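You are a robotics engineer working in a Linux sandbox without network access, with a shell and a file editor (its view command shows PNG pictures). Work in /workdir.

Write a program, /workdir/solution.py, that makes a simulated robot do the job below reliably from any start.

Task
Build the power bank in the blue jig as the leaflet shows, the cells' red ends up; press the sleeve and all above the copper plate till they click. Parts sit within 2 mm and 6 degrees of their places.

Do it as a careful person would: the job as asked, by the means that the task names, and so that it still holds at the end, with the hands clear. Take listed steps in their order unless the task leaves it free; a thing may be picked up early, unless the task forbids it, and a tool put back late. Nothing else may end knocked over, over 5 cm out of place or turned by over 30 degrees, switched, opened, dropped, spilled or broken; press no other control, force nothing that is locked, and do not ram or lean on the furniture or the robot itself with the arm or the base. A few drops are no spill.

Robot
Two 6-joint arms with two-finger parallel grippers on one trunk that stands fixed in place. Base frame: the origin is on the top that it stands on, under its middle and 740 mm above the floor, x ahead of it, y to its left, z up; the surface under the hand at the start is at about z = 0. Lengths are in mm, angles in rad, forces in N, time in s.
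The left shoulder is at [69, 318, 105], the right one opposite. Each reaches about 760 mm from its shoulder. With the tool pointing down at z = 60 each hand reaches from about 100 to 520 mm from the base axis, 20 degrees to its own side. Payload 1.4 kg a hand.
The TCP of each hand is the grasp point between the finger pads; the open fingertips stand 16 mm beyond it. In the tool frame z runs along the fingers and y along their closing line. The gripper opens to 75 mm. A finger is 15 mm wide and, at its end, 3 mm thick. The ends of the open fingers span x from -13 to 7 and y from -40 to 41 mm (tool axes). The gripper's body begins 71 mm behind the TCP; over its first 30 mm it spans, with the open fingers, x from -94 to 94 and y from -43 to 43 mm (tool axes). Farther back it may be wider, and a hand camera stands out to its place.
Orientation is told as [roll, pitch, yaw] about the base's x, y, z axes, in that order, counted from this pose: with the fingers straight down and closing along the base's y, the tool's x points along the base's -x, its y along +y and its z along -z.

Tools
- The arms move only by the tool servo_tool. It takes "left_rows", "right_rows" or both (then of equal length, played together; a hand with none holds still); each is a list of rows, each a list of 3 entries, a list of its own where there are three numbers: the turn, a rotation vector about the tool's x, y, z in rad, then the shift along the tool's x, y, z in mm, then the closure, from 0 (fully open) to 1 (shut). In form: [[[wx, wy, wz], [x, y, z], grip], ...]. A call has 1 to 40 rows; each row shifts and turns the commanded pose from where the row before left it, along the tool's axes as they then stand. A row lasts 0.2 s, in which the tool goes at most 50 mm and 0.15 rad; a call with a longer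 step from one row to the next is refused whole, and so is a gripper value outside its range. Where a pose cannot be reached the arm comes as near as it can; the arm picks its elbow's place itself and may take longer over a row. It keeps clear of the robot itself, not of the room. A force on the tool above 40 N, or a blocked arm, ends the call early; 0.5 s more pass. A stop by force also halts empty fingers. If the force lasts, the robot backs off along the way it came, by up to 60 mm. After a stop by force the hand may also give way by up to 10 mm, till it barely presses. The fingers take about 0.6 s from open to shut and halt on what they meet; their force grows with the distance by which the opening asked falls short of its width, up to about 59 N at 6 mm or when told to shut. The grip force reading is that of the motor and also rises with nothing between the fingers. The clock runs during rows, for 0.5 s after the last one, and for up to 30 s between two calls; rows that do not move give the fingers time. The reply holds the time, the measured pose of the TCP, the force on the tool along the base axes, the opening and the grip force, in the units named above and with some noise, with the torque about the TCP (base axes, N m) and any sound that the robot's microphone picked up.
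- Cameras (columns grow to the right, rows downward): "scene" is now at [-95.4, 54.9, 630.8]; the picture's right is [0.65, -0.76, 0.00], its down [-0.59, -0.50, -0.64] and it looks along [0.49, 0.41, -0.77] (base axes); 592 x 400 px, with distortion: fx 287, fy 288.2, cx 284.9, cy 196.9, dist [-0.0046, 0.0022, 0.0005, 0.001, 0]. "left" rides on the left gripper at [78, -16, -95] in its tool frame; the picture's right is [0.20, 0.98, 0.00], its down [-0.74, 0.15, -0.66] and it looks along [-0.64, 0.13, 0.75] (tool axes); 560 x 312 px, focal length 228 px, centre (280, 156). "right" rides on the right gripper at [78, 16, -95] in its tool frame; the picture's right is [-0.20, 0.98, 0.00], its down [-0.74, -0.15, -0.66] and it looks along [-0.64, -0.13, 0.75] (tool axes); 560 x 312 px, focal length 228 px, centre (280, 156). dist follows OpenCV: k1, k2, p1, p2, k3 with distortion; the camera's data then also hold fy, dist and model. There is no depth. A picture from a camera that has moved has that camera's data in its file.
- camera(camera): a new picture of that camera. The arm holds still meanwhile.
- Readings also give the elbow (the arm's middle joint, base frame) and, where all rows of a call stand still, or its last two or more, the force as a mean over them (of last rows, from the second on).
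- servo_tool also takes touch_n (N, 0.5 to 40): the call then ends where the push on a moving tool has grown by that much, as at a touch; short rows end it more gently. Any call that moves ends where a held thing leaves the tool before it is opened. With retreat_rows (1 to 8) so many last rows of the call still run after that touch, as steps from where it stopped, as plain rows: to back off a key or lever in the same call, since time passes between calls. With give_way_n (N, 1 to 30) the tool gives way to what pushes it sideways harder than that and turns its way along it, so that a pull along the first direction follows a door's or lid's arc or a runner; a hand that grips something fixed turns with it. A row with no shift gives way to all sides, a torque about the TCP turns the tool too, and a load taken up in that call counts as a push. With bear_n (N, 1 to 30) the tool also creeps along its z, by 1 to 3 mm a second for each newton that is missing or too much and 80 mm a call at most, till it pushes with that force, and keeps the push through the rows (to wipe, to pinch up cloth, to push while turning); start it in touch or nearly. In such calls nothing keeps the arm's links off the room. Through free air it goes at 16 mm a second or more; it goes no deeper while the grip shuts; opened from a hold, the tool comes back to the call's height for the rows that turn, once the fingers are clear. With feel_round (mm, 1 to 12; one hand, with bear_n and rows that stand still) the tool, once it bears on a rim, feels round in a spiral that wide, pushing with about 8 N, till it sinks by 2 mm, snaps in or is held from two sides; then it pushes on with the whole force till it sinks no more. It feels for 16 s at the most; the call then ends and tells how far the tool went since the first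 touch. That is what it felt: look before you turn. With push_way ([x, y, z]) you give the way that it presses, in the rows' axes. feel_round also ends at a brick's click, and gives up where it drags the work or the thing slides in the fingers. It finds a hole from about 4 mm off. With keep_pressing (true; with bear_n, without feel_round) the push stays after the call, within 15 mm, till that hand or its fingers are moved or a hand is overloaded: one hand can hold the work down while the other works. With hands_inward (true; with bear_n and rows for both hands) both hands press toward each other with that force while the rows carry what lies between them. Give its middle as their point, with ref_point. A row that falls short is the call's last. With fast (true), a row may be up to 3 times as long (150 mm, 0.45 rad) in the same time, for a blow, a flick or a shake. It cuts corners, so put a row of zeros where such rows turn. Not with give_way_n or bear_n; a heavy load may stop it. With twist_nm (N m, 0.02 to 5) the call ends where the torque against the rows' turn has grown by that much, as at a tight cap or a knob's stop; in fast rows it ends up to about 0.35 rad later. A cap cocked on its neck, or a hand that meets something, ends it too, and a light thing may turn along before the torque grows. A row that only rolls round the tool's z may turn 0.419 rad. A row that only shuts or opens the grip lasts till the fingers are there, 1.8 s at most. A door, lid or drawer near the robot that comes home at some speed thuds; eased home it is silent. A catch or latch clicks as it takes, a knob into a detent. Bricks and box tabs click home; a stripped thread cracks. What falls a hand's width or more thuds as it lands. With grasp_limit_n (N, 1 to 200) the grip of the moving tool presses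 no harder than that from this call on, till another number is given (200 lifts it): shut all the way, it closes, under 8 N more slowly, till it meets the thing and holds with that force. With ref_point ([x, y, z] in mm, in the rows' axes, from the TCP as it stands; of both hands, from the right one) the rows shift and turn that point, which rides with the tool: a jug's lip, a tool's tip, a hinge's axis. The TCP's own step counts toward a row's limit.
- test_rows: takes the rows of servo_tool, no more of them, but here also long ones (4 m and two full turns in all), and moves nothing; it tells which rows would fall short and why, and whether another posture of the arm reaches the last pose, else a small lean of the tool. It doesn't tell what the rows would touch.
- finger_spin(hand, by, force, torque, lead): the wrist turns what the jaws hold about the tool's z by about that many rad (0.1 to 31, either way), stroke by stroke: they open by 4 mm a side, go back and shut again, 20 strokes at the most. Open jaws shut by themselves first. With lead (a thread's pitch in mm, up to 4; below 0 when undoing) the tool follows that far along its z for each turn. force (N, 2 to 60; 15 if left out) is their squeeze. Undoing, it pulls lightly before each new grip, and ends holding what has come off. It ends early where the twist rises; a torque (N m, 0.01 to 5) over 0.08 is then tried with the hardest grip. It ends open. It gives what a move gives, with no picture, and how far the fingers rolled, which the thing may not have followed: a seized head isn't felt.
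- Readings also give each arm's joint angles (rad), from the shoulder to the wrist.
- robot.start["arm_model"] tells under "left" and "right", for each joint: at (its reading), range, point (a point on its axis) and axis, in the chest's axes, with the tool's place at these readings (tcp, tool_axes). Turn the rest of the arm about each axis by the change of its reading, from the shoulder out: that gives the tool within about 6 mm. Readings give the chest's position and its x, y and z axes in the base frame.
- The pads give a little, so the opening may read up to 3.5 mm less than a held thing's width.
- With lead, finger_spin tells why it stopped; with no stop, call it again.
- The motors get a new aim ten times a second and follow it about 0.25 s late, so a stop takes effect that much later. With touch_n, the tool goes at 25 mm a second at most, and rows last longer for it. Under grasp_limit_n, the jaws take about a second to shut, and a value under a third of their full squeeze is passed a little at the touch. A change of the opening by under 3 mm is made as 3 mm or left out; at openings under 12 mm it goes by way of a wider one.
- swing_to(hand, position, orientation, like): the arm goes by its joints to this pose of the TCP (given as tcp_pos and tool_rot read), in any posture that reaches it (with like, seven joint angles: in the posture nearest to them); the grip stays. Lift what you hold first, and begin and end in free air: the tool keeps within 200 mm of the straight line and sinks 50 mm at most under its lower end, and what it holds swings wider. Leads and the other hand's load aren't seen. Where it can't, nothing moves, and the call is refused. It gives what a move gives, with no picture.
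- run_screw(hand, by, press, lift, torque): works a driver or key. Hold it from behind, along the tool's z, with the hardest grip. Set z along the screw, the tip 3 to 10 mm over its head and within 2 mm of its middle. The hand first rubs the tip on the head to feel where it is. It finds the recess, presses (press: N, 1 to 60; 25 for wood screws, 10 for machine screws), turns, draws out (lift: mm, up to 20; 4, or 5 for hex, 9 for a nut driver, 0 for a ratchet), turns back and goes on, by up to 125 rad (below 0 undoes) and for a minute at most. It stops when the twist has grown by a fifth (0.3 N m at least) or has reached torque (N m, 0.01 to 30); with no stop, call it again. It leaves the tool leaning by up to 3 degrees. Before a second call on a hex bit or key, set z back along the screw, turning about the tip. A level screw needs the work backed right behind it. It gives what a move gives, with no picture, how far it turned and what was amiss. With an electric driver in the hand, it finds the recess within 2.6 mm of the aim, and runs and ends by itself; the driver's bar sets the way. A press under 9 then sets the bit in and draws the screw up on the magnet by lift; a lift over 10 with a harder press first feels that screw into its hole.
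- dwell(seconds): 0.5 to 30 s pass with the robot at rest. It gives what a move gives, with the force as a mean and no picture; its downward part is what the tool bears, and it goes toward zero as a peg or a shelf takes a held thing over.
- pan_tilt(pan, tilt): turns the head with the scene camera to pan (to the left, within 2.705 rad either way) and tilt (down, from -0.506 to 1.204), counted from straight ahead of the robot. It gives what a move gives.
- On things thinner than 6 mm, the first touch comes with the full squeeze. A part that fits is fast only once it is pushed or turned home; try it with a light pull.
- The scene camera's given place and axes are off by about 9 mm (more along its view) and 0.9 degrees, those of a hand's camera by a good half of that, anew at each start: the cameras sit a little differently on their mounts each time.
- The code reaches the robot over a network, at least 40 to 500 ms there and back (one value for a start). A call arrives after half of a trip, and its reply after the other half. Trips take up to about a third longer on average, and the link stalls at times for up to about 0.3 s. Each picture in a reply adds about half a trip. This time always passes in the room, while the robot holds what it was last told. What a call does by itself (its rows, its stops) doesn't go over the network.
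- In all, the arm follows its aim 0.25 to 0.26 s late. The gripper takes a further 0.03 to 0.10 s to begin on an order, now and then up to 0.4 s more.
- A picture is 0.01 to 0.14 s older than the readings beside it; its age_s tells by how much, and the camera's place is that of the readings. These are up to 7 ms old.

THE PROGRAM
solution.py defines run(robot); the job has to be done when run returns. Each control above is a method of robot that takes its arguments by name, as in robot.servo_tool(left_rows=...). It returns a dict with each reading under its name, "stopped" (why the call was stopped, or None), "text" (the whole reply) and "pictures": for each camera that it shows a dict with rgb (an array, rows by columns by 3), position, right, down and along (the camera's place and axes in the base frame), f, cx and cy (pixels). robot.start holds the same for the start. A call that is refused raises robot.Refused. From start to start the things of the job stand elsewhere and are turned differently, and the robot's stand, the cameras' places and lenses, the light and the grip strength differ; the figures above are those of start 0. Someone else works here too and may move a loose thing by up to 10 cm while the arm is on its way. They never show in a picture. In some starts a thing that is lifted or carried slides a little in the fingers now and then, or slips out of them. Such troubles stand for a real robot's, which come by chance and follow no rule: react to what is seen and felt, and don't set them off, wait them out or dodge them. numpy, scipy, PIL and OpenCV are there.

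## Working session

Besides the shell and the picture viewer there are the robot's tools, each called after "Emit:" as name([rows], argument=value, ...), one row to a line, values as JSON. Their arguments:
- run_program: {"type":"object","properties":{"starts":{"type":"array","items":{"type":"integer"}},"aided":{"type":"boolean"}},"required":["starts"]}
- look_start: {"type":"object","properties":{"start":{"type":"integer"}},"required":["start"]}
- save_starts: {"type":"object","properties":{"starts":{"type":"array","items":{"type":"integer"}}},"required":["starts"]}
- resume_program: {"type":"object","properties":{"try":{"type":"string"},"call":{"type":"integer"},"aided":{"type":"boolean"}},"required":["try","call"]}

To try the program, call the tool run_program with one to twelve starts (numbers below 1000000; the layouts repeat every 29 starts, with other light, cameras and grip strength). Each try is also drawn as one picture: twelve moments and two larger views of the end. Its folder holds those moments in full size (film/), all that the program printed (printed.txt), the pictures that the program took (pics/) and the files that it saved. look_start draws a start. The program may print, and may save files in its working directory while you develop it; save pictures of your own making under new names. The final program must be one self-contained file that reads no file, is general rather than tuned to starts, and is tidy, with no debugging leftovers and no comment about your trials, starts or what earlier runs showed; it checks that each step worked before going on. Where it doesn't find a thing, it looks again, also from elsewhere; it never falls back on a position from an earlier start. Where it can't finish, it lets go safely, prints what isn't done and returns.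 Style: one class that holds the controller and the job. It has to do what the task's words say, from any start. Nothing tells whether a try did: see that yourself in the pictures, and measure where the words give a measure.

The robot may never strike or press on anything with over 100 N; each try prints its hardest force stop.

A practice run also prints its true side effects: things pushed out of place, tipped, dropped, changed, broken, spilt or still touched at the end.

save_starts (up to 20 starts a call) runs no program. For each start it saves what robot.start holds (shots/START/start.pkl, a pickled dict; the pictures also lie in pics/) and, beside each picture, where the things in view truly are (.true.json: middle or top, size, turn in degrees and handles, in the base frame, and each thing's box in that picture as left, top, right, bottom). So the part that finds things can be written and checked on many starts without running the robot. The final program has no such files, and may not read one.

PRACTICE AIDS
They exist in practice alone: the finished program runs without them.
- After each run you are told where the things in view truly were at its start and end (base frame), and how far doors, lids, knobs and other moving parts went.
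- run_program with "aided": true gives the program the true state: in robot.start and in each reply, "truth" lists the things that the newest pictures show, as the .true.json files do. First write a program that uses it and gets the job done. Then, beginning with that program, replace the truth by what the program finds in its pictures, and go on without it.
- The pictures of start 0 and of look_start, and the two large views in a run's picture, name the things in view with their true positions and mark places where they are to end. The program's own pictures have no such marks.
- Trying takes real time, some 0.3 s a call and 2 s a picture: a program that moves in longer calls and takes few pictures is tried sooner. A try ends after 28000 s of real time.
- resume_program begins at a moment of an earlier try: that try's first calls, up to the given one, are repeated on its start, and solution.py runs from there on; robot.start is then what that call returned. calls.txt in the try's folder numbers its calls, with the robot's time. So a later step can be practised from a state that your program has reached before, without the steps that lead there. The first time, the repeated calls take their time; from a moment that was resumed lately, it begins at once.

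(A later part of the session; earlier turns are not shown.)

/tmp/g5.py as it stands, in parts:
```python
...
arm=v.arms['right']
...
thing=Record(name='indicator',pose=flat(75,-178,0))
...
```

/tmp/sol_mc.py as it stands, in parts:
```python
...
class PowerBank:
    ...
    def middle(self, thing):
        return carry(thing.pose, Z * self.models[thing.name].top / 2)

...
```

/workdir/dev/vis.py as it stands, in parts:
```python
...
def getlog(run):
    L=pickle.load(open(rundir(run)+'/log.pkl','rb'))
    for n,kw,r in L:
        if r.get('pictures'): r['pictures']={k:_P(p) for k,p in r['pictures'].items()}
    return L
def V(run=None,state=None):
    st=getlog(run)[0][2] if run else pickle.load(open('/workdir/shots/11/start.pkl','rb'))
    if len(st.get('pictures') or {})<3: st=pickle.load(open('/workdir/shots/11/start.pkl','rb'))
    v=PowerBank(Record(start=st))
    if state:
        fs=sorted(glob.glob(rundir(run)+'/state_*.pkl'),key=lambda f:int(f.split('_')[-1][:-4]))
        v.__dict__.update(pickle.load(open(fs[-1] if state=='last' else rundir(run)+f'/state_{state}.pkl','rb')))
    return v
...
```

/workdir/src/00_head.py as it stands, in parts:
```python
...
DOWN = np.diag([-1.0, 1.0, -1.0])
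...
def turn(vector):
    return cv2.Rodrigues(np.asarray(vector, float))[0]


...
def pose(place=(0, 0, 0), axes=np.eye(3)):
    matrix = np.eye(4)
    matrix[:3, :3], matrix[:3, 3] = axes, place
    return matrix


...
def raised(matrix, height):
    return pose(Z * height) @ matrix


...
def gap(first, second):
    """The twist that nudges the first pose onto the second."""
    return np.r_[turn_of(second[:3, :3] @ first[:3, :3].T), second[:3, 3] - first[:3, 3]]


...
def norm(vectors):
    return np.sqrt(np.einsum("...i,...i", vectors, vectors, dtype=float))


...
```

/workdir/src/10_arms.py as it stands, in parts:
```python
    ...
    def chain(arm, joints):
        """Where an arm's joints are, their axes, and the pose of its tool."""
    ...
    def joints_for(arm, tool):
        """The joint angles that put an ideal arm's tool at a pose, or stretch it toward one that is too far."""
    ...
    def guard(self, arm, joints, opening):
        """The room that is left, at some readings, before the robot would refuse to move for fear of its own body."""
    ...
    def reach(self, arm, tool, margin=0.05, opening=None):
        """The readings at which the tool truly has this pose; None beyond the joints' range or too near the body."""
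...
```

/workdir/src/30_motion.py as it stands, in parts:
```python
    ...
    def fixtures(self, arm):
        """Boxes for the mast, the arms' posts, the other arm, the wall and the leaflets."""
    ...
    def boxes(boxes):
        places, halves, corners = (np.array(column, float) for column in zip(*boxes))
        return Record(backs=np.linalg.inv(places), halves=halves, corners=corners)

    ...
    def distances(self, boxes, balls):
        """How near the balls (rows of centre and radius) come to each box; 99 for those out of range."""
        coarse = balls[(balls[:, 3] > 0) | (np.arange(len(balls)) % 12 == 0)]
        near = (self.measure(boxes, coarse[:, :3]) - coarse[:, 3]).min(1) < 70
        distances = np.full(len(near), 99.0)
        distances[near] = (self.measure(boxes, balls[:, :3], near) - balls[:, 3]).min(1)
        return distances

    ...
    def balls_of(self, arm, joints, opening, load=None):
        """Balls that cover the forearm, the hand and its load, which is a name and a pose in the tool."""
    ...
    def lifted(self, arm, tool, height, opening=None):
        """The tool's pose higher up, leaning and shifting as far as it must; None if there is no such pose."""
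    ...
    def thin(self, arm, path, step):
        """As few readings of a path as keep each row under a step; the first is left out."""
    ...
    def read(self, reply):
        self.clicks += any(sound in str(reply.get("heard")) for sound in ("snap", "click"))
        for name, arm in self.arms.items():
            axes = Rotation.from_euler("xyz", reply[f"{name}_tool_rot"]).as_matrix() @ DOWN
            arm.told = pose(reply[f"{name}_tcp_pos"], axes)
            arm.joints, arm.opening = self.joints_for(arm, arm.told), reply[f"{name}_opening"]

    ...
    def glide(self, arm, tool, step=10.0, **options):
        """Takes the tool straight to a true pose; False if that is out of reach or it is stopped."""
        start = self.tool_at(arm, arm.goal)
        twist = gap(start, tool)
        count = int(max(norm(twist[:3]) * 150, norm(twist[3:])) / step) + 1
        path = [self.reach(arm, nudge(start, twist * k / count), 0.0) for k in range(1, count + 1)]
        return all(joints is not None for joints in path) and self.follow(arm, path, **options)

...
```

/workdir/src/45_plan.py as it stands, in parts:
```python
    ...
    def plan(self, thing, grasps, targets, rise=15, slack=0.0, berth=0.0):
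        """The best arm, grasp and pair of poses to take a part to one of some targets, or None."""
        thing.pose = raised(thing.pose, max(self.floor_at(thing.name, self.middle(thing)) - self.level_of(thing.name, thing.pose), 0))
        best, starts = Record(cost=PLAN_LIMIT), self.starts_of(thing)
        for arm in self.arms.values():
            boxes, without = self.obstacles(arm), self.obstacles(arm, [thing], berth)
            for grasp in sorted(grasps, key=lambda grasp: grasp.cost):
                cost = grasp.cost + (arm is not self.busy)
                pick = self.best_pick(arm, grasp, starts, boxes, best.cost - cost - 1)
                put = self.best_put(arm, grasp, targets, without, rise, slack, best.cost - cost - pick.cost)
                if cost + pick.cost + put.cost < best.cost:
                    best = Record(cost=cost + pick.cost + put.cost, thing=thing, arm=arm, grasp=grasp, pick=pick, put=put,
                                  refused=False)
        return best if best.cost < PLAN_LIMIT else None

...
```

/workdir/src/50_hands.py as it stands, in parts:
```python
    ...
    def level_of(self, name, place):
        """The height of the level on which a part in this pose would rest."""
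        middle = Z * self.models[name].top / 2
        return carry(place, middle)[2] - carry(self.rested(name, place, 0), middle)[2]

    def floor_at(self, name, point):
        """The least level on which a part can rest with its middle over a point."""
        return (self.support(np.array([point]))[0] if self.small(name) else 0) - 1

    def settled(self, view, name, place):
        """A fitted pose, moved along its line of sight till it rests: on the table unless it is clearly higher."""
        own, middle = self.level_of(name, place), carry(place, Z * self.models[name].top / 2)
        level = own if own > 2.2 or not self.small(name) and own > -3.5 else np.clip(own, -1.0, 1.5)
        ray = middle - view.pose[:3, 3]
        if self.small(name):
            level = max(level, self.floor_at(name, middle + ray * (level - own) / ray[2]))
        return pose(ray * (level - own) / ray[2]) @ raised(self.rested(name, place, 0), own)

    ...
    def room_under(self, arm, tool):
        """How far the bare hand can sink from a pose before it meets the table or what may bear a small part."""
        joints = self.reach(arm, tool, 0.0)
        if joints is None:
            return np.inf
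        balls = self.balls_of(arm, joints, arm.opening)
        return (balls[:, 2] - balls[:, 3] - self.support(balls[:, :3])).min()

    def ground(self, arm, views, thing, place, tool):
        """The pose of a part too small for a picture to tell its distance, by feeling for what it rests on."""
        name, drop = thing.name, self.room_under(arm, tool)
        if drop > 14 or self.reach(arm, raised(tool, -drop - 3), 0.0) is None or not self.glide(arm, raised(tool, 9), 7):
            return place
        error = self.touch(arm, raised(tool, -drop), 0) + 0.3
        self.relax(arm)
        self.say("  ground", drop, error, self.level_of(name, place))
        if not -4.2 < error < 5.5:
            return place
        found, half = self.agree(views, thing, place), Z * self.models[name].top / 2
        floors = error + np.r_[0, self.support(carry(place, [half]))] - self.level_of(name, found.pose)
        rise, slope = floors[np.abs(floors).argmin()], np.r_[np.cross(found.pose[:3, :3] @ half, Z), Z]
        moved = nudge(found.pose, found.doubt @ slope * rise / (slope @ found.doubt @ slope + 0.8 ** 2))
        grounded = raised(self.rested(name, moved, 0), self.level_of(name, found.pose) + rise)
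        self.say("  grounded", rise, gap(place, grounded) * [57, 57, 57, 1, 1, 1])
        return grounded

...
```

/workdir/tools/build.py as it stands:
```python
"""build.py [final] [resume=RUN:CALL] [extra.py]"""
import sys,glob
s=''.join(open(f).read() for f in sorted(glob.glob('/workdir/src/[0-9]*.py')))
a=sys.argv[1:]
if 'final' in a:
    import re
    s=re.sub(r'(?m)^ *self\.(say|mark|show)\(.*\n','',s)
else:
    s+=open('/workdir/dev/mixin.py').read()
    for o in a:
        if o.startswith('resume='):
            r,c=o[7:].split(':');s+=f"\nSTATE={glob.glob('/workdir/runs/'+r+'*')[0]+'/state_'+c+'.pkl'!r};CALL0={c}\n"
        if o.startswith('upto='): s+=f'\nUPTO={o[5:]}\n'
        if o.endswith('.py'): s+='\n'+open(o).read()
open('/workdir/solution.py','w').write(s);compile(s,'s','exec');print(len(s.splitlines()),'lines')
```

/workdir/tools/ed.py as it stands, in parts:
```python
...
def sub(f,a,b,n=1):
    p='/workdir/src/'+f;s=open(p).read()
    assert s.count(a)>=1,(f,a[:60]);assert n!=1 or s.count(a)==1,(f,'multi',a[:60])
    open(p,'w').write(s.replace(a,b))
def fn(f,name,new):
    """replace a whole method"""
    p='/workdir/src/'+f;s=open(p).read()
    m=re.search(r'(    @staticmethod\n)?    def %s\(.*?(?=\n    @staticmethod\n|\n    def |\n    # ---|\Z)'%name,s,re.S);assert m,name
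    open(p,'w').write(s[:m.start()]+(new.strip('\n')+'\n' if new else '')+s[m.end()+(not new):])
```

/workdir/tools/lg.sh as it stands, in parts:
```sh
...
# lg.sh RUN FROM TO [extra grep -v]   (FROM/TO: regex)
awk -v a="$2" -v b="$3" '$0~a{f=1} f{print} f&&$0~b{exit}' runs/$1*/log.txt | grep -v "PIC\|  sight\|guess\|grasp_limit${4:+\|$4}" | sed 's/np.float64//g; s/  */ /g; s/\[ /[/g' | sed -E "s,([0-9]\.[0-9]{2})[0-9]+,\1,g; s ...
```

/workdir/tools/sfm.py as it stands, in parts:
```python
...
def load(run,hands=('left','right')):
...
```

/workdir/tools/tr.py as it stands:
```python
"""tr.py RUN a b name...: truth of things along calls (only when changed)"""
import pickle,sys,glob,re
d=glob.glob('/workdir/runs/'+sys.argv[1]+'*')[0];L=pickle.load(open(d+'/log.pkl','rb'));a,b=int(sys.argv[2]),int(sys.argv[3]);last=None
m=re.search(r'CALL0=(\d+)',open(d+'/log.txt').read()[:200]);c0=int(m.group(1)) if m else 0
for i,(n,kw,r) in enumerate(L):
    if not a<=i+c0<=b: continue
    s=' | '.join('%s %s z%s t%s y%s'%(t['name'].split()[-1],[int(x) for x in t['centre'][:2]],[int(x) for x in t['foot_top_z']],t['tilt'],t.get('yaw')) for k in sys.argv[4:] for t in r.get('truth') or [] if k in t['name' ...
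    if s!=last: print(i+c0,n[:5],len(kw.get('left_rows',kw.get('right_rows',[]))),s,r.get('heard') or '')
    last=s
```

View /workdir/view/a.png

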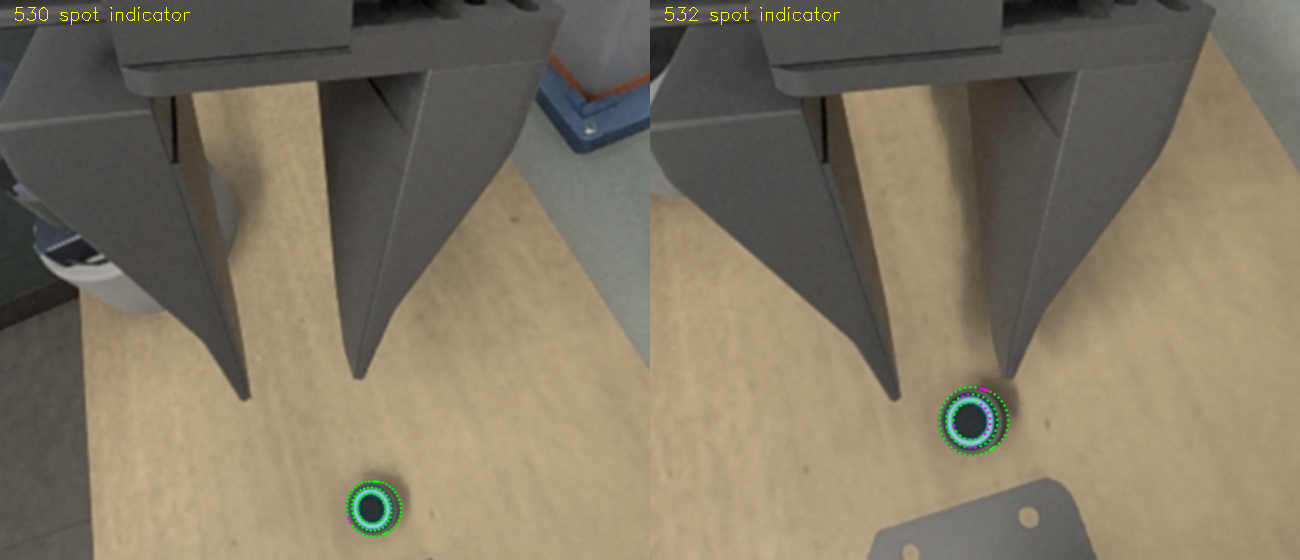

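```bash
cd /workdir && python - <<'E'
exec(open('tools/ed.py').read())
sub('50_hands.py','''        name, drop = thing.name, self.room_under(arm, tool)
        if drop > 14 or self.reach(arm, raised(tool, -drop - 3), 0.0) is None or not self.glide(arm, raised(tool, 9), 7):
            return place''','''        name, drop, above = thing.name, self.room_under(arm, tool), self.lifted(arm, tool, 9)
        if drop > 14 or above is None or self.reach(arm, raised(tool, -drop - 3), 0.0) is None or not self.glide(arm, above, 7):
            return place''')
sub('50_hands.py','''level = own if own > 2.2 or not''','''level = own if own > (5 if self.pinched else 2.2) or not''')
sub('45_plan.py','''        thing.pose = raised(thing.pose, max(self.floor_at(thing.name, self.middle(thing)) - self.level_of(thing.name, thing.pose), 0))
''','''        sunk = self.floor_at(thing.name, self.middle(thing)) - self.level_of(thing.name, thing.pose)
        thing.pose = raised(thing.pose, sunk + 1 if self.pinched and sunk > -6 else max(sunk, 0))
''')
E
echo "WALL=420" > /tmp/w.py; python tools/build.py resume=036_start179:481 /tmp/w.py
```

```text
2522 lines
```

Emit:
resume_program(try="036_start179", call=481, aided=true)

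```text
start 179: the program ran to its end; ended at 1104 s after 83 calls; force stops 0; side effects: pw gauge is still touched; picture: runs/039_start179/film.png
truly, at the start (base frame, mm): bottom cap middle [347.0, 61.0, 5.0], turned -96.0 degrees; spring plate middle [252.0, -175.0, 18.0], turned -94.0 degrees; cell frame middle [146.0, -45.0, 38.0], turned 63.0 degrees; round cell middle [175.0, 241.0, 33.0], turned 179.0 degrees; round cell middle [337.0, 227.0, 33.0], turned -104.0 degrees; round cell middle [261.0, 88.0, 33.0], turned -86.0 degrees; round cell middle [335.0, 292.0, 33.0], turned 147.0 degrees; round cell middle [62.0, 105.0, 33.0], turned 31.0 degrees; round cell middle [135.0, 159.0, 33.0], turned 42.0 degrees; round cell middle [405.0, 265.0, 33.0], turned -35.0 degrees; round cell middle [197.0, 86.0, 33.0], turned 152.0 degrees; copper contact plate middle [329.0, -180.0, 21.0], turned -94.0 degrees; outer sleeve middle [427.0, 186.0, 33.0], turned -33.0 degrees; charging board middle [407.0, -185.0, 21.0], turned -94.0 degrees; charge indicator middle [75.0, -178.0, 6.0], turned 19.0 degrees; torch module middle [525.0, -196.0, 6.0], turned 123.0 degrees
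truly, at the end (base frame, mm): bottom cap middle [260.0, 10.0, 17.0], turned -90.0 degrees; copper contact plate middle [261.0, 9.0, 90.0], turned -90.0 degrees; outer sleeve middle [260.0, 10.0, 52.0], turned -90.0 degrees; charging board middle [261.0, 9.0, 97.0], turned -90.0 degrees; charge indicator middle [261.0, 33.0, 101.0], turned 105.0 degrees; torch module middle [269.0, 4.0, 100.0], turned 164.0 degrees; button cap middle [251.0, -2.0, 101.0], turned 16.0 degrees; cell holder middle [236.0, 226.0, 10.0], turned -78.0 degrees; circuit parts rest middle [327.0, -215.0, 8.0], turned -94.0 degrees; rubber keymat middle [318.0, -368.0, 18.0], turned -90.0 degrees
}, **options)
  File "solution.py", line 2472, in f
    if time.time() - T0 > globals().get('WALL', 4500): raise RuntimeError('wall time')
                                                       ^^^^^^^^^^^^^^^^^^^^^^^^^^^^^^^
RuntimeError: wall time
```

```bash
cd /workdir; python tools/sum.py 039_start179 | cut -c1-900; awk '/SHIFT indicator|PLAN indicator right/{f=1} f' runs/039_start179/log.txt | sed -e 's/  */ /g; s/np.float64//g; s/array//g' | grep -v "sight\|PIC\|explore\|stands\|stack" | cut -c1-200 | head -32; python - <<'E'
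import pickle,numpy as np
L=pickle.load(open('runs/039_start179/log.pkl','rb'))
last=None
for i,e in enumerate(L):
    t=[t for t in e[2].get('truth',[]) if 'indic' in t.get('name','')]
    s=t and (t[0]['centre'],t[0]['tilt'])
    if s and s!=last: print(i+481,s,end='; '); last=s
E
```

```text
039_start179 surveyed@481:  | end@564: Pl RIVAL MISSED SHIFT(indi-none) SHIFT(indi-none) ex10 Pr rrrrrpppp AGAIN rrrr ABANDON Traceback Traceback | cpu 38 wall 432 rss 196 
SHIFT indicator [209.25 193.83 16.05] None
SHIFT indicator [209.25 193.83 11.76] None
 guess indicator [(0.23, ([288., 78., 13.]), -0.1), (0.21, ([287., 83., 10.]), 0.8)]
 guess indicator []
 guess indicator []
 guess port cover [(0.16, ([282., 257., 16.]), 1.0), (0.15, ([284., 250., 16.]), 1.0)]
 guess port cover [(0.17, ([291., 79., 16.]), 1.0), (0.11, ([281., 81., 16.]), 1.0)]
 guess indicator [(0.27, ([231., -46., 5.]), 0.8), (0.04, ([235., -46., 11.]), 0.1)]
 guess indicator [(0.14, ([229., 3., 4.]), 0.8), (0.0, ([220., 11., 13.]), 0.1)]
 guess indicator [(0.0, ([221., 27., 10.]), 0.1), (0.0, ([232., 32., 14.]), -0.2)]
 guess indicator []
 guess port cover [(0.05, ([221., 44., 16.]), 1.0), (0.04, ([221., 32., 16.]), 1.0)]
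 guess indicator [(0.07, ([221., 7., 7.]), 0.7)]
 guess indicator [(0.24, ([192., 172., 9.]), -0.0), (0.22, ([194., 170., 9.]), 0.1)]
 guess port cover [(0.27, ([215., 32., 18.]), 1.0), (0.26, ([215., 22., 18.]), 1.0)]
 guess port cover [(0.28, ([215., 14., 18.]), 1.0), (0.24, ([215., 26., 18.]), 1.0)]
 guess port cover [(0.1, ([185., 165., 16.]), 1.0), (0.05, ([188., 157., 16.]), 1.0)]
 guess indicator []
 guess port cover [(0.05, ([284., 239., 16.]), 1.0), (0.05, ([279., 262., 16.]), 1.0)]
 guess indicator [(0.01, ([231., 69., 6.]), 0.8)]
 guess indicator [(0.14, ([268., 72., 5.]), 0.8), (0.12, ([264., 73., 6.]), 0.8)]
 guess indicator []
 guess port cover [(0.22, ([270., 81., 17.]), 1.0), (0.21, ([276., 81., 17.]), 1.0)]
 guess port cover [(0.22, ([297., 178., 15.]), 1.0), (0.2, ([295., 185., 16.]), 1.0)]
 guess indicator [(0.01, ([ 281., -316., 6.]), 0.8)]
 guess indicator [(0.13, ([ 309., -322., 6.]), 0.9), (0.04, ([ 316., -322., 6.]), 0.8)]
 guess indicator [(0.64, ([ 393., -275., 19.]), 0.2), (0.42, ([ 397., -289., 10.]), -0.1)]
 NEW indicator 106 0.38 [ 396.14 -282.07 14.22] 0.0 []
 guess indicator [(0.01, ([ 330., -337., 12.]), 0.0), (0.01, ([ 321., -339., 10.]), -0.1)]
 guess indicator []
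 guess indicator []
 guess port cover [(0.74, ([ 400., -281., 14.]), 1.0), (0.74, ([ 400., -281., 14.]), 1.0)]
498 ([75.0, -178.0, 6.0], 0); 524 ([73.0, -178.0, 6.0], 1); 525 ([76.0, -159.0, 89.0], 9); 526 ([256.0, 35.0, 129.0], 2); 527 ([256.0, 36.0, 129.0], 2); 528 ([258.0, 32.0, 105.0], 2); 530 ([259.0, 32.0, 102.0], 2); 531 ([264.0, 31.0, 102.0], 2); 533 ([262.0, 32.0, 102.0], 2); 534 ([260.0, 32.0, 102.0], 2); 535 ([259.0, 32.0, 102.0], 2); 538 ([259.0, 32.0, 101.0], 2); 540 ([260.0, 30.0, 105.0], 2); 541 ([260.0, 29.0, 104.0], 2); 542 ([259.0, 32.0, 111.0], 1); 544 ([260.0, 35.0, 101.0], 2); 546 ([260.0, 34.0, 101.0], 1); 547 ([260.0, 33.0, 101.0], 1); 548 ([258.0, 33.0, 101.0], 1); 552 ([256.0, 31.0, 102.0], 2); 554 ([257.0, 30.0, 102.0], 2); 556 ([260.0, 30.0, 102.0], 2); 558 ([259.0, 31.0, 102.0], 2); 560 ([259.0, 31.0, 102.0], 1); 561 ([264.0, 31.0, 102.0], 2); 562 ([264.0, 34.0, 101.0], 1); 563 ([263.0, 35.0, 101.0], 1); 564 ([261.0, 33.0, 101.0], 1); 
```

```bash
cd /workdir && grep -n -B6 -A6 "#103 " runs/036_start195/log.txt | sed -e 's/  */ /g; s/np.float64//g; s/array//g' | cut -c1-260; python - <<'E'
import pickle,numpy as np
L=pickle.load(open('runs/036_start195/log.pkl','rb'))
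for i in range(100,106):
    e=L[i]; r=e[2]
    kw={k:(len(v) if 'rows' in k else v) for k,v in e[1].items()}
    print(i,e[0],kw, *[r.get(h+k) for h in('left','right') for k in ('_tcp_pos','_tool_rot','_force')], r.get('stopped'))
print(L[103][2]['text'][:900])
E
grep -v "^$" runs/036_start195/printed.txt | tail -3 | cut -c1-300; ls runs/036_start195
```

```text
611- sight indicator 59 0.0 0.8 0.0 0.0 [0. 0. 0. 0.]
612- sight indicator 79 0.45 0.8 0.32 0.21 [ 1.39 -0.37 3.71 0.86]
613- sight indicator 117 0.44 0.8 0.23 0.19 [-0.78 -4.52 -3.08 -4.31]
614- sight indicator 121 0.0 0.8 0.0 0.0 [0. 0. 0. 0.]
615- sight indicator 125 0.0 0.8 0.0 0.0 [0. 0. 0. 0.]
616- guess sleeve [(0.1, ([ 74., -246., -0.]), 1.0), (0.05, ([ 73., -234., -0.]), 1.0)]
617: #103 r n=40 {} pos [71.7, 63.9, 205.0] F [1.5, -9.6, -2.4] op 75.1 stopped in row 40 (right hand): the force on the tool passed its limit at 48 N (the readings are from after the stop) (hand on the robot's body); the commanded pose is now the measured one
618- #106 PIC 47 right
619-explore right 1.5 41.47 ['cell frame', 'cell', 'board'] []
620- sight foot 3 0.82 0.99 0.81 0.45 [-0.05 0.88 0.38 -0.22]
621- sight spring plate 11 0.8 1.0 0.8 1.0 [0.05 0.26 0.75 0.81]
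622- sight top cap 19 0.78 1.0 0.77 0.56 [-0.64 0.63 1.68 1.27]
623- sight cell 40 0.59 0.76 0.39 1.0 [0.94 0.44 0.52 0.76]
100 camera {'camera': 'right'} None None None None None None None
101 servo_tool {'right_rows': 32} [268.7, 298.3, 460.2] [0.003, -1.241, -0.012] [-0.1, 0.7, -1.8] [61.2, -141.5, 123.9] [-0.129, 0.229, 3.1] [0.3, 0.6, 0.7] None
102 camera {'camera': 'right'} None None None None None None None
103 servo_tool {'right_rows': 40} [268.8, 297.8, 460.2] [0.009, -1.241, -0.017] [-0.5, 3.3, 0.9] [71.7, 63.9, 205.0] [0.693, -0.297, 0.223] [1.5, -9.6, -2.4] stopped in row 40 (right hand): the force on the tool passed its limit at 48 N (the readings are from after the stop) (hand on the robot's body); the commanded pose is now the measured one
104 servo_tool {'right_rows': 6} [268.7, 297.8, 460.2] [0.009, -1.241, -0.019] [-0.2, 0.1, 0.5] [36.4, -120.7, 132.1] [0.188, 0.08, 0.007] [2.0, -1.5, -2.8] None
105 swing_to {'hand': 'right', 'position': [36.4, -120.7, 132.1], 'orientation': [0.188, 0.08, 0.007], 'like': [1.3488543629245988, -0.5164166002624422, 0.0, 2.2086135711841353, 1.283258845081062, 1.4516412496169613, 1.3593331061980045]} [268.7, 297.7, 460.2] [0.009, -1.241, -0.019] [-0.2, 0.1, 0.1] [36.5, -120.4, 132.3] [0.19, 0.082, 0.005] [0.2, -0.8, 0.4] None
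clock: 354.0
left_tcp_pos: [268.8, 297.8, 460.2]
left_tool_rot: [0.009, -1.241, -0.017]
left_force: [-0.5, 3.3, 0.9]
left_moment: [0.03, 0.0, -0.1]
left_opening: 75.1
left_gripper_force: 0.1
left_joint angles: [0.012, -0.443, 0.0, 1.044, 1.3, 1.574, -0.002]
left_elbow: [-32.9, 301.1, 344.1]
right_tcp_pos: [71.7, 63.9, 205.0]
right_tool_rot: [0.693, -0.297, 0.223]
right_force: [1.5, -9.6, -2.4]
right_moment: [0.39, 0.28, 0.88]
right_opening: 75.1
right_gripper_force: 0.0
right_joint angles: [1.419, -0.213, 0.0, 1.897, 0.714, 1.546, 1.098]
right_elbow: [54.9, -335.1, 362.9]
right joints allow a turn about the tool's z of: [0.873, -2.443]
chest position: [0.0, 0.1, 105.0]
chest axes: [[1.0, 0.0, 0.0], [0.0, 1.0, 0.0], [0.0, 0.0, 1.0]]
head pan, tilt: [-0.449, 0.949]
stops so far: 1, the hardest at 48 N
stopped in row 40 (right hand): the force on the tool passed its limit at 48 N (the readi
The power bank is built.
calls.txt
film
film.png
log.pkl
log.txt
pics
printed.txt
show
solution.py
state_119.pkl
state_132.pkl
state_145.pkl
state_159.pkl
state_172.pkl
state_204.pkl
state_213.pkl
state_225.pkl
state_231.pkl
state_243.pkl
state_250.pkl
state_262.pkl
state_269.pkl
state_281.pkl
state_288.pkl
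state_301.pkl
state_307.pkl
state_320.pkl
state_326.pkl
state_338.pkl
state_345.pkl
state_357.pkl
state_364.pkl
state_377.pkl
state_387.pkl
state_401.pkl
state_407.pkl
state_420.pkl
state_434.pkl
state_477.pkl
state_490.pkl
state_510.pkl
state_523.pkl
state_549.pkl
state_562.pkl
state_593.pkl
state_604.pkl
state_626.pkl
state_656.pkl
state_678.pkl
state_679.pkl
```

```bash
cd /workdir && awk '/MARK 615 /{f=1} /MARK 778 /{f=0} f' runs/036_start194/log.txt | sed -e 's/  */ /g; s/np.float64//g; s/array//g' | grep -v "sight\|PIC\|explore\|stack\|press\|MARK\|rub [0-7]\|dab" | cut -c1-150 | head -70;  python tools/tr.py 036_start194 615 778 "torch module" | awk 'NR%3==1' | cut -c1-70 | paste - - | head -24
```

```text
PLAN torch left 9.22 [ 388.24 -121.06 -0.17] [ 0.28 0. -0.96] 24
 guess indicator [(0.22, ([ 267., -210., 9.]), -0.1), (0.13, ([ 270., -207., 11.]), -0.1)]
 guess indicator [(0.65, ([473., -73., 1.]), 1.0), (0.52, ([468., -72., 7.]), 1.0)]
 NEW indicator 102 0.38 [472.84 -72.91 6.69] 1.0 []
 guess indicator [(0.0, ([ 471., -225., 7.]), 0.8)]
 guess indicator []
 guess indicator [(0.65, ([473., -73., 1.]), 1.0), (0.43, ([470., -72., 6.]), 0.9)]
 stands [(0.69, 1.0), (0.68, 1.0), (0.69, 1.0), (0.47, 1.0), (0.28, 0.0), (0.68, 1.0), (0.68, 1.0), (0.47, 1.0), (0.03, 0.0)]
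 end torch 0.77 12.0 0.64
 spot torch 0.69 1.0 [ 0.36 0.61 -1.01 -0.02 0. -0.03]
 stands [(0.67, 1.0), (0.66, 1.0), (0.67, 1.0), (0.36, 1.0), (0.03, 0.0), (0.66, 1.0), (0.67, 1.0), (0.37, 1.0), (0.04, 0.0), (0.67, 1.0), (0.67, 1.0)
 end torch 0.76 12.0 0.63
 spot torch 0.64 1.0 [ 0.6 -0.09 -0.94 0.16 -0.11 -0.13]
 ground 4.73 0.05 0.24
 grounded -0.4 [ 0. 0. 0. -0.14 0.12 -0.19]
 land [-0.52 1.87 -2.58]
 land [ 1.36 -1.28 5.21]
 MISSED torch 23.5
PLAN torch right 9.65 [ 390.08 -122.76 0.38] [ 0.28 0. -0.96] 30
 guess indicator []
 guess indicator [(0.01, ([ 391., -235., 11.]), -0.0)]
 stands [(0.03, 1.0), (0.71, 1.0), (0.71, 1.0), (0.5, 1.0), (0.37, -0.0), (0.71, 1.0), (0.7, 1.0), (0.5, 1.0), (0.32, 0.0)]
 end torch 0.86 12.0 0.57
 spot torch 0.67 1.0 [ 0.76 0.03 -0.7 -0.05 0.11 0.04]
 stands [(0.67, 1.0), (0.68, 1.0), (0.67, 1.0), (0.5, 1.0), (0.04, 0.0), (0.67, 1.0), (0.67, 1.0), (0.5, 1.0), (0.35, 0.0), (0.67, 1.0), (0.67, 1.0), 
 end torch 0.86 12.0 0.56
 spot torch 0.62 1.0 [ 0.84 -1.19 -1.28 -0.02 0.07 0.17]
 ground 3.49 -1.94 -1.0
 grounded 2.55 [ 0. 0. 0. 2.55 0.64 -0.94]
 land [ 2.17 -1.19 0.77]
 land [-0.03 0.44 0.56]
 #647 r n=1 {'grasp_limit_n': 55} pos [384.6, -122.2, 21.1] F [1.2, 0.2, 1.2] op 11.2 
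 load torch 0.54 36 [-0.02 -0.33 0.02 0.29 -0.19 -0.24] wide 0.56 36 [-0.23 0.45 0.07 0.75 -0.14 -1.36]
 load torch 0.48 36 [ 0.14 -0.31 -0.03 0.39 -0.23 -0.3 ] wide 0.5 36 [-0.05 -0.13 0.01 0.89 -0.26 -1.31]
 touch [-0.21 0.2 -1.89 0.23]
 rub 8 [-0.01 5.61 -2.66 0.28]
 rub 8 [ 0.28 4.18 -2.4 0.21]
 down 0.0 2.63
 AGAIN torch
 load torch 0.47 37 [-0.14 -0.36 0.06 0.23 -0.2 0.01] wide 0.5 35 [-0.02 -0.34 0.02 0.66 -0.17 -0.76]
 load torch 0.53 36 [ 0.06 -0.35 -0.01 0.16 -0.4 -0.05] wide 0.53 37 [ 0.04 -0.35 -0. 0.16 -0.38 -0.04]
 load torch 0.5 36 [ 0.08 -0.29 -0.02 0.22 -0.45 -0.25] wide 0.48 36 [ 0.12 -0.32 -0.03 0.4 -0.49 -0.49]
 load torch 0.46 36 [ 0.08 -0.28 -0.02 0.25 -0.56 -0.17] wide 0.46 37 [ 0.08 -0.26 -0.02 0.41 -0.52 -0.37]
 load torch 0.39 37 [ 0.02 -0.22 -0.02 0.53 -0.41 -0.17] wide 0.41 37 [ 0.09 -0.21 -0.03 1.02 -0.26 -1.03]
 load torch 0.41 37 [ 0.02 -0.27 -0.02 0.49 -0.46 -0.2 ] wide 0.42 37 [ 0.13 -0.19 -0.05 1.38 -0.44 -1.44]
 load torch 0.43 36 [-0.05 -0.35 -0. 0.33 -0.6 -0.16] wide 0.45 36 [-0. -0.32 -0.01 0.66 -0.39 -0.85]
 load torch 0.53 36 [ 0.16 0.32 -0.02 -0.27 -0.45 -0.08] wide 0.41 36 [-0.01 -0.34 0. 0.49 -0.19 -0.37]
 load torch 0.44 36 [ 0.04 -0.34 -0.01 0.1 -0.39 -0.03] wide 0.48 36 [-0.08 0.27 0.06 -0.35 -0.42 0.09]
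 touch [ 0.2 -0.11 0.06 -0. ]
 rub 8 [-0.1 5.81 -1.73 -0.34]
 rub 8 [ 0.13 4.62 -2.55 -0.12]
 down 0.0 1.9
 AGAIN torch
 load torch 0.49 37 [-0.12 -0.34 0.05 0.39 0.03 -0.19] wide 0.52 36 [-0.28 0.09 0.1 0.94 0.02 -1.43]
 touch [ 0.01 -0.36 -1.22 -0.14]
 rub 8 [ 0.09 6.06 -1.75 -0.56]
 rub 8 [ 0. 5.83 -1.94 -0.66]
 down 0.0 1.86
 AGAIN torch
 load torch 0.67 37 [ 0.03 0.32 0.01 0.01 -0.26 -0.05] wide 0.67 37 [ 0.01 0.33 0.02 0.06 -0.26 -0.12]
 put -0.6
PLAN torch right 8.5 [ 388.01 -119.35 0. ] [ 0.28 0. -0.96] 24
 stands [(0.75, 1.0), (0.75, 1.0), (0.75, 1.0), (0.54, 1.0), (0.26, 0.0), (0.75, 1.0), (0.75, 1.0), (0.53, 1.0), (0.37, 0.0)]
 end torch 0.89 12.0 0.59
 spot torch 0.73 1.0 [-0.69 0.79 -8.5 0.05 -0.04 -0.33]
 stands [(0.73, 1.0), (0.73, 1.0), (0.73, 1.0), (0.52, 1.0), (0.03, 0.0), (0.73, 1.0), (0.73, 1.0), (0.52, 1.0), (0.29, 0.0), (0.73, 1.0), (0.73, 1.0)
 end torch 0.89 12.0 0.59
 spot torch 0.7 1.0 [ 1.07 -0.29 -4.59 -0.53 0. 0.59]
 ground 3.49 -1.9 -1.0
 grounded 2.08 [ 0. 0. 0. 2.16 0.79 -0.9 ]
615 camer 0  	648 servo 10 module [385,-119] z[87,99] t0 y-17 
653 servo 6 module [267,102] z[96,108] t1 y5 	656 servo 16 module [271,101] z[96,109] t1 y6 
659 servo 3 module [270,102] z[96,108] t1 y6 	663 servo 3 module [271,102] z[96,109] t1 y6 
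667 servo 6 module [271,103] z[96,109] t1 y6 	673 servo 6 module [267,103] z[96,108] t1 y6 
681 servo 6 module [268,102] z[96,108] t1 y6 	685 servo 16 module [272,100] z[96,109] t2 y6 
688 servo 16 module [269,101] z[96,109] t1 y6 	691 servo 3 module [270,101] z[95,108] t1 y6 
695 servo 2 module [269,101] z[106,119] t1 y6 	700 servo 16 module [270,102] z[96,109] t2 y7 
703 servo 3 module [269,102] z[95,108] t1 y7 	707 servo 3 module [272,103] z[101,113] t1 y7 
710 servo 3 module [268,102] z[119,132] t1 y7 	714 servo 6 module [386,-121] z[0,12] t0 y-16 
731 servo 10 module [387,-121] z[87,99] t0 y-16 	736 servo 6 module [269,101] z[96,109] t1 y0 
740 servo 16 module [271,101] z[96,109] t1 y0 	744 servo 3 module [270,101] z[95,108] t2 y0 
748 servo 2 module [271,102] z[103,115] t1 y0 	752 servo 6 module [269,104] z[95,107] t1 y-1 
758 servo 6 module [268,102] z[96,108] t1 y0 	764 servo 6 module [269,103] z[95,107] t1 y0 
768 servo 16 module [272,104] z[95,108] t1 y0 	771 servo 16 module [268,104] z[95,107] t1 y0 
774 servo 3 module [269,104] z[96,108] t1 y0 	
```

```bash
cd /workdir && sed -n '/def route/,/def servo/p' src/30_motion.py | head -48; sed -n '/def travel/,/def park/p' src/30_motion.py; sed -n '/def room(/,/def slop/p' src/30_motion.py; cat > /tmp/r1.py <<'E'
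exec(open('dev/vis.py').read())
v=V('036_start195',119); L=getlog('036_start195'); arm=v.arms['right']
r=L[101][2]; t=pose(r['right_tcp_pos'],Rotation.from_euler('xyz',r['right_tool_rot']).as_matrix()@DOWN)
fx=v.boxes(v.fixtures(arm)[:2])
for k,row in enumerate(L[103][1]['right_rows']):
    t=t@pose(row[1],turn(row[0])); j=v.joints_for(arm,t); b=v.balls_of(arm,j,75); d=v.distances(fx,b)
    if k>24: print(k+1,t[:3,3].round(),j,round(d.min(),1),np.argmin(d.min(0) if d.ndim>1 else d),round(v.guard(arm,j,75),1))
r=L[103][2]; t=pose(r['right_tcp_pos'],Rotation.from_euler('xyz',r['right_tool_rot']).as_matrix()@DOWN);j=v.joints_for(arm,t); b=v.balls_of(arm,j,75); d=v.distances(fx,b); print(j,d.min(),d.shape,b[np.argmin(d.min(0) if d.ndim>1 else d)],arm.errors[:6]*57)
E
python /tmp/r1.py
```

```text
    def route(self, arm, goal):
        """A free path to a posture: up, across above all loose things and down. None if there is none."""
        boxes, slop = self.obstacles(arm), min(self.slop(arm), 30)
        lowest = max(CRUISE, self.stack_top() + 4) if arm.held else CRUISE

        def free(path, margins, floor=-50.0):
            return all((self.rooms(arm, joints, boxes, floor) > margins).all() for joints in path)

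        for wish, height in itertools.product((22, 8), lowest + slop + np.array([12, 45, 80])):
            ends = [self.climb(arm, joints, height) for joints in (arm.joints, goal)]
            if not all(free(end[1:], min(self.room(arm, end[0], boxes), 5) - 2) for end in ends):
                continue
            start, end, floor = ends[0][-1], ends[1][-1], CRUISE + 7 - wish
            margins = np.minimum(*(self.rooms(arm, joints, boxes, floor) - 1 for joints in (start, end)))
            for attempt in range(25):
                via = (start + end) / 2 + attempt ** 0.5 * self.chance.normal(0, 0.07, 6) * (1, 1, 1, 1, 1, 2)
                via = np.clip(via, JOINT_LOW + 0.03, JOINT_HIGH - 0.03)
                across = self.line(start, via) + self.line(via, end)
                if free(across[::-2], np.minimum(margins - np.clip(margins - 6, 0, 99) / 4, wish + slop), floor):
                    up, down = self.thin(arm, ends[0], 26), self.thin(arm, ends[1][::-1], 26)
                    return up + up[-1:] + self.thin(arm, [start] + across, 42) + [end][:len(down)] + down
        return None

    # ------------------------------------------------------------------ motion

    def read(self, reply):
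        self.clicks += any(sound in str(reply.get("heard")) for sound in ("snap", "click"))
        for name, arm in self.arms.items():
            axes = Rotation.from_euler("xyz", reply[f"{name}_tool_rot"]).as_matrix() @ DOWN
            arm.told = pose(reply[f"{name}_tcp_pos"], axes)
            arm.joints, arm.opening = self.joints_for(arm, arm.told), reply[f"{name}_opening"]

    def servo(self, arm, orders, **options):
    def travel(self, arm, goal):
        """Takes the arm to a posture by a free path; False if there is none or it is stopped."""
        path = self.route(arm, goal)
        if path is None or not self.follow(arm, path):
            return False
        if not arm.tracked:
            self.regain_track(arm)
        return True

    def park(self, arm):
    def room(self, arm, joints, boxes, floor=0.0):
        return self.rooms(arm, joints, boxes, floor).min()

    def slop(self, arm):
26 [ 175. -137.  308.] [ 1.39 -1.    2.09  0.78  2.07 -0.1 ] 99.0 0 31.6
27 [ 172. -119.  309.] [ 1.37 -0.95  2.08  0.75  2.04  0.01] 99.0 0 45.9
28 [163. -94. 305.] [ 1.38 -0.88  2.06  0.73  2.    0.14] 99.0 0 65.7
29 [156. -71. 300.] [ 1.39 -0.8   2.04  0.71  1.96  0.26] 99.0 0 85.8
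30 [148. -48. 294.] [ 1.4  -0.73  2.03  0.68  1.93  0.39] 99.0 0 106.3
31 [139. -25. 288.] [ 1.41 -0.66  2.01  0.66  1.9   0.51] 99.0 0 109.5
32 [131.  -3. 281.] [ 1.41 -0.58  1.99  0.64  1.87  0.64] 99.0 0 84.2
33 [122.  19. 273.] [ 1.42 -0.51  1.98  0.62  1.83  0.76] 58.3 0 60.2
34 [113.  40. 264.] [ 1.43 -0.43  1.96  0.6   1.8   0.89] 38.0 0 38.6
35 [104.  61. 254.] [ 1.44 -0.36  1.94  0.57  1.77  1.01] 23.2 0 21.7
36 [ 95.  81. 243.] [ 1.45 -0.29  1.93  0.55  1.74  1.14] 17.6 0 13.9
37 [ 86. 100. 231.] [ 1.46 -0.21  1.91  0.53  1.71  1.26] 13.6 0 18.9
38 [ 77. 118. 218.] [ 1.47 -0.14  1.89  0.51  1.68  1.39] 20.8 0 33.7
39 [ 69. 136. 204.] [ 1.48 -0.07  1.88  0.49  1.65  1.52] 36.0 0 53.0
40 [ 61. 152. 189.] [1.49 0.01 1.86 0.47 1.62 1.64] 55.1 0 56.8
[ 1.42 -0.21  1.9   0.71  1.55  1.1 ] 2.5412083772240734 (2,) [  49.01 -326.38  364.36   45.  ] [ 0.14  0.21 -1.07 -1.1   0.79 -4.32]
```

```bash
cd /workdir && python - <<'E'
exec(open('tools/ed.py').read())
fn('30_motion.py','thin','''    def thin(self, arm, path, step):
        """As few readings of a path as keep each row under a step, a shorter one near the body; the first is left out."""
        tools = [self.chain(arm, joints)[2] for joints in path]
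        rooms = [self.guard(arm, joints, arm.opening) for joints in path]
        kept, last = [], tools[0]
        for number, tool, following in zip(itertools.count(1), tools[1:], tools[2:]):
            twist, room = gap(last, following), min(rooms[max(number - 6, 0):number + 7])
            if max(norm(twist[:3]) * 320, norm(twist[3:])) > min(step, max(room, 16)):
                kept, last = kept + [path[number]], tool
        return kept + path[1:][-1:]
''')
E
sed -n '/def rooms(/,/def room(/p' src/30_motion.py; grep -n "thin(" src/*.py | cut -c1-150; cat src/40_survey.py | sed -n '/def explore/,/^    def [a-z_]*(self/p' | head -60
```

```text
    def rooms(self, arm, joints, boxes, floor=0.0):
        """The clearances of an arm, with its fingers and load as they are, at other readings."""
        balls = self.balls_of(arm, joints, arm.opening, arm.held)
        allowed = 3 * (self.guard(arm, joints, arm.opening) - 3)
        return np.r_[self.distances(boxes, balls), (balls[:, 2] - balls[:, 3]).min() - floor, allowed]

    def room(self, arm, joints, boxes, floor=0.0):
src/30_motion.py:138:    def thin(self, arm, path, step):
src/30_motion.py:168:                    up, down = self.thin(arm, ends[0], 26), self.thin(arm, ends[1][::-1], 26)
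src/30_motion.py:169:                    return up + up[-1:] + self.thin(arm, [start] + across, 42) + [end][:len(down)] + down
src/30_motion.py:265:            self.follow(arm, self.thin(arm, path + self.line(path[-1], PARK), 42))
    def explore(self, names, limit=40):
        """Looks at the least known parts of the table until no part of these names is missing."""
        for _ in range(limit):
            if not set(names) & set(self.missing()):
                break
            doubtful = [thing for thing in self.loose() if thing.proof < SURE and thing.name in self.missing()]
            points = np.vstack([self.table] + [self.middle(thing) + Z * self.models[thing.name].top / 4 for thing in doubtful])
            interest = np.r_[self.interest, [(20 + 200 * thing.proof) * 0.5 ** thing.looks for thing in doubtful]] + 1e-6
            offers = [offer for arm in self.arms.values() for offer in self.best_views(arm, points, interest)]
            for worth, arm, joints in sorted(offers, key=lambda offer: -offer[0] * (1.5 if offer[1] is self.busy else 1)):
                self.use(arm)
                if self.travel(arm, joints):
                    break
            view = self.look(self.busy)
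            self.say("explore", self.busy.name, worth, self.interest.sum(), self.missing(), [(t.name, round(float(t.proof), 2)) for t in doubtful])
            for thing in doubtful:
                thing.looks += self.coverage(view, self.middle(thing)[None])[0]
            self.scan(view)
        return not set(names) & set(self.missing())

    def anchor(self, scenes, margin):
```

```bash
cd /workdir && cat dev/mixin.py | cut -c1-200; python tools/build.py final; awk 'length>120' solution.py | wc -l; awk 'length>130' solution.py | wc -l; python -c "import pyflakes" ; python -c "import black"; python -c "import pycodestyle"
```

```text
# ---- dev only
import pickle, time, os, traceback
np.set_printoptions(precision=2, suppress=True, linewidth=200)
def _pack(r):
    if not r.get('pictures'): return r
    return dict(r, pictures={k: dict(p, rgb=None, png=cv2.imencode('.png', np.asarray(p['rgb']))[1]) for k, p in r['pictures'].items()})
class Tap:
    def __init__(s, robot): s.r = robot; s.start = robot.start; s.Refused = robot.Refused; s.log = [('start', {}, robot.start)]; s.n = globals().get('CALL0', 0); s.pic = 0; s.out = open('log.txt', 'w'
    def __getattr__(s, name):
        def f(**kw):
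            if time.time() - T0 > globals().get('WALL', 4500): raise RuntimeError('wall time')
            r = getattr(s.r, name)(**kw); s.n += 1; s.log.append((name, kw, _pack(r)))
            if name == 'camera': s.pic += 1; print('   #%d PIC %d %s' % (s.n, s.pic, kw['camera']), file=s.out, flush=True)
            if name == 'servo_tool':
                h = 'left' if 'left_rows' in kw else 'right'; o = {k: v for k, v in kw.items() if 'rows' not in k}
                odd = {k: v for k, v in r.items() if not k.startswith(('left_', 'right_', 'chest', 'head', 'text', 'clock', 'pictures', 'stopped', 'truth')) and 'allow a turn' not in k and 'stops so f
                if r['stopped'] or odd or o: print('   #%d %s n=%d %s pos %s F %s op %s %s %s' % (s.n, h[0], len(kw[h + '_rows']), o, r[h + '_tcp_pos'], r[h + '_force'], r[h + '_opening'], r['stopped'
            return r
        return f
def _say(self, *a): print(*[round(float(x), 2) if isinstance(x, (float, np.floating)) else x for x in a], file=self.robot.out, flush=True)
PowerBank.say = _say
def _mark(self, tag):
    if tag == 'surveyed' and not globals().get('STATE'): self.blind()
    d = {k: v for k, v in self.__dict__.items() if k not in ('robot', 'models', 'say')}
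    for a in self.arms.values():
        if a.last: a.last.maps = {}
    d['views'] = []
PowerBank.mark = _mark
def _show(self, view, fits, title):
    im = (255 * np.clip(view.image / 235, 0, 1) ** .75).astype(np.uint8)[..., ::-1]; sc = 2
    im = cv2.resize(im, None, fx=sc, fy=sc, interpolation=cv2.INTER_CUBIC)
    for f, col in zip(fits, ((0, 255, 0), (255, 255, 0), (0, 255, 255))):
        for p, w in zip(f.seen.pixels, f.pull) if f.count else ():
            cv2.circle(im, tuple(np.rint(((p + .5) * sc - .5) * 16).astype(int)), 10, col if w > .25 else (255, 0, 255), -1, cv2.LINE_AA, 4)
    im = im[::-1, ::-1].copy(); cv2.putText(im, '%d %s' % (self.robot.n, title), (263, 20), 0, .6, (0, 255, 255))
    os.makedirs('show', exist_ok=True); cv2.imwrite('show/%03d.png' % self.robot.n, im)
PowerBank.show = _show
def _blind(self):
    self.robot.pan_tilt(pan=2.6, tilt=-0.4); self.robot.camera(camera='scene')
PowerBank.blind = _blind
_mount = PowerBank.mount
PowerBank.mount = lambda self, *a: len(self.stack) <= globals().get('UPTO', 99) and _mount(self, *a)
def run(robot):
    global T0
    T0 = time.time(); tap = Tap(robot)
    if globals().get('STATE'): tap.start = pickle.load(open('/workdir/shots/11/start.pkl', 'rb'))
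    job = PowerBank(tap)
    try:
        if globals().get('STATE'):
            job.__dict__.update(pickle.load(open(STATE, 'rb')))
            job.skin = job.finger_points()
            for t in job.stack[1:]: t.pose[2, 3] = job.seat_of(t.name)[2, 3]
        job.build()
    except Exception:
        print(traceback.format_exc()[-250:]); traceback.print_exc(file=tap.out)
    pickle.dump(tap.log, open('log.pkl', 'wb')); job.mark('end')
76
25Traceback (most recent call last):
  File "/workdir/tools/build.py", line 15, in <module>
    open('/workdir/solution.py','w').write(s);compile(s,'s','exec');print(len(s.splitlines()),'lines')
                                              ~~~~~~~^^^^^^^^^^^^^^
  File "s", line 2403
    finally:
IndentationError: expected an indented block after 'while' statement on line 2402
Traceback (most recent call last):
  File "<string>", line 1, in <module>
    import pyflakes
ModuleNotFoundError: No module named 'pyflakes'
Traceback (most recent call last):
  File "<string>", line 1, in <module>
    import black
ModuleNotFoundError: No module named 'black'
Traceback (most recent call last):
  File "<string>", line 1, in <module>
    import pycodestyle
ModuleNotFoundError: No module named 'pycodestyle'
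```

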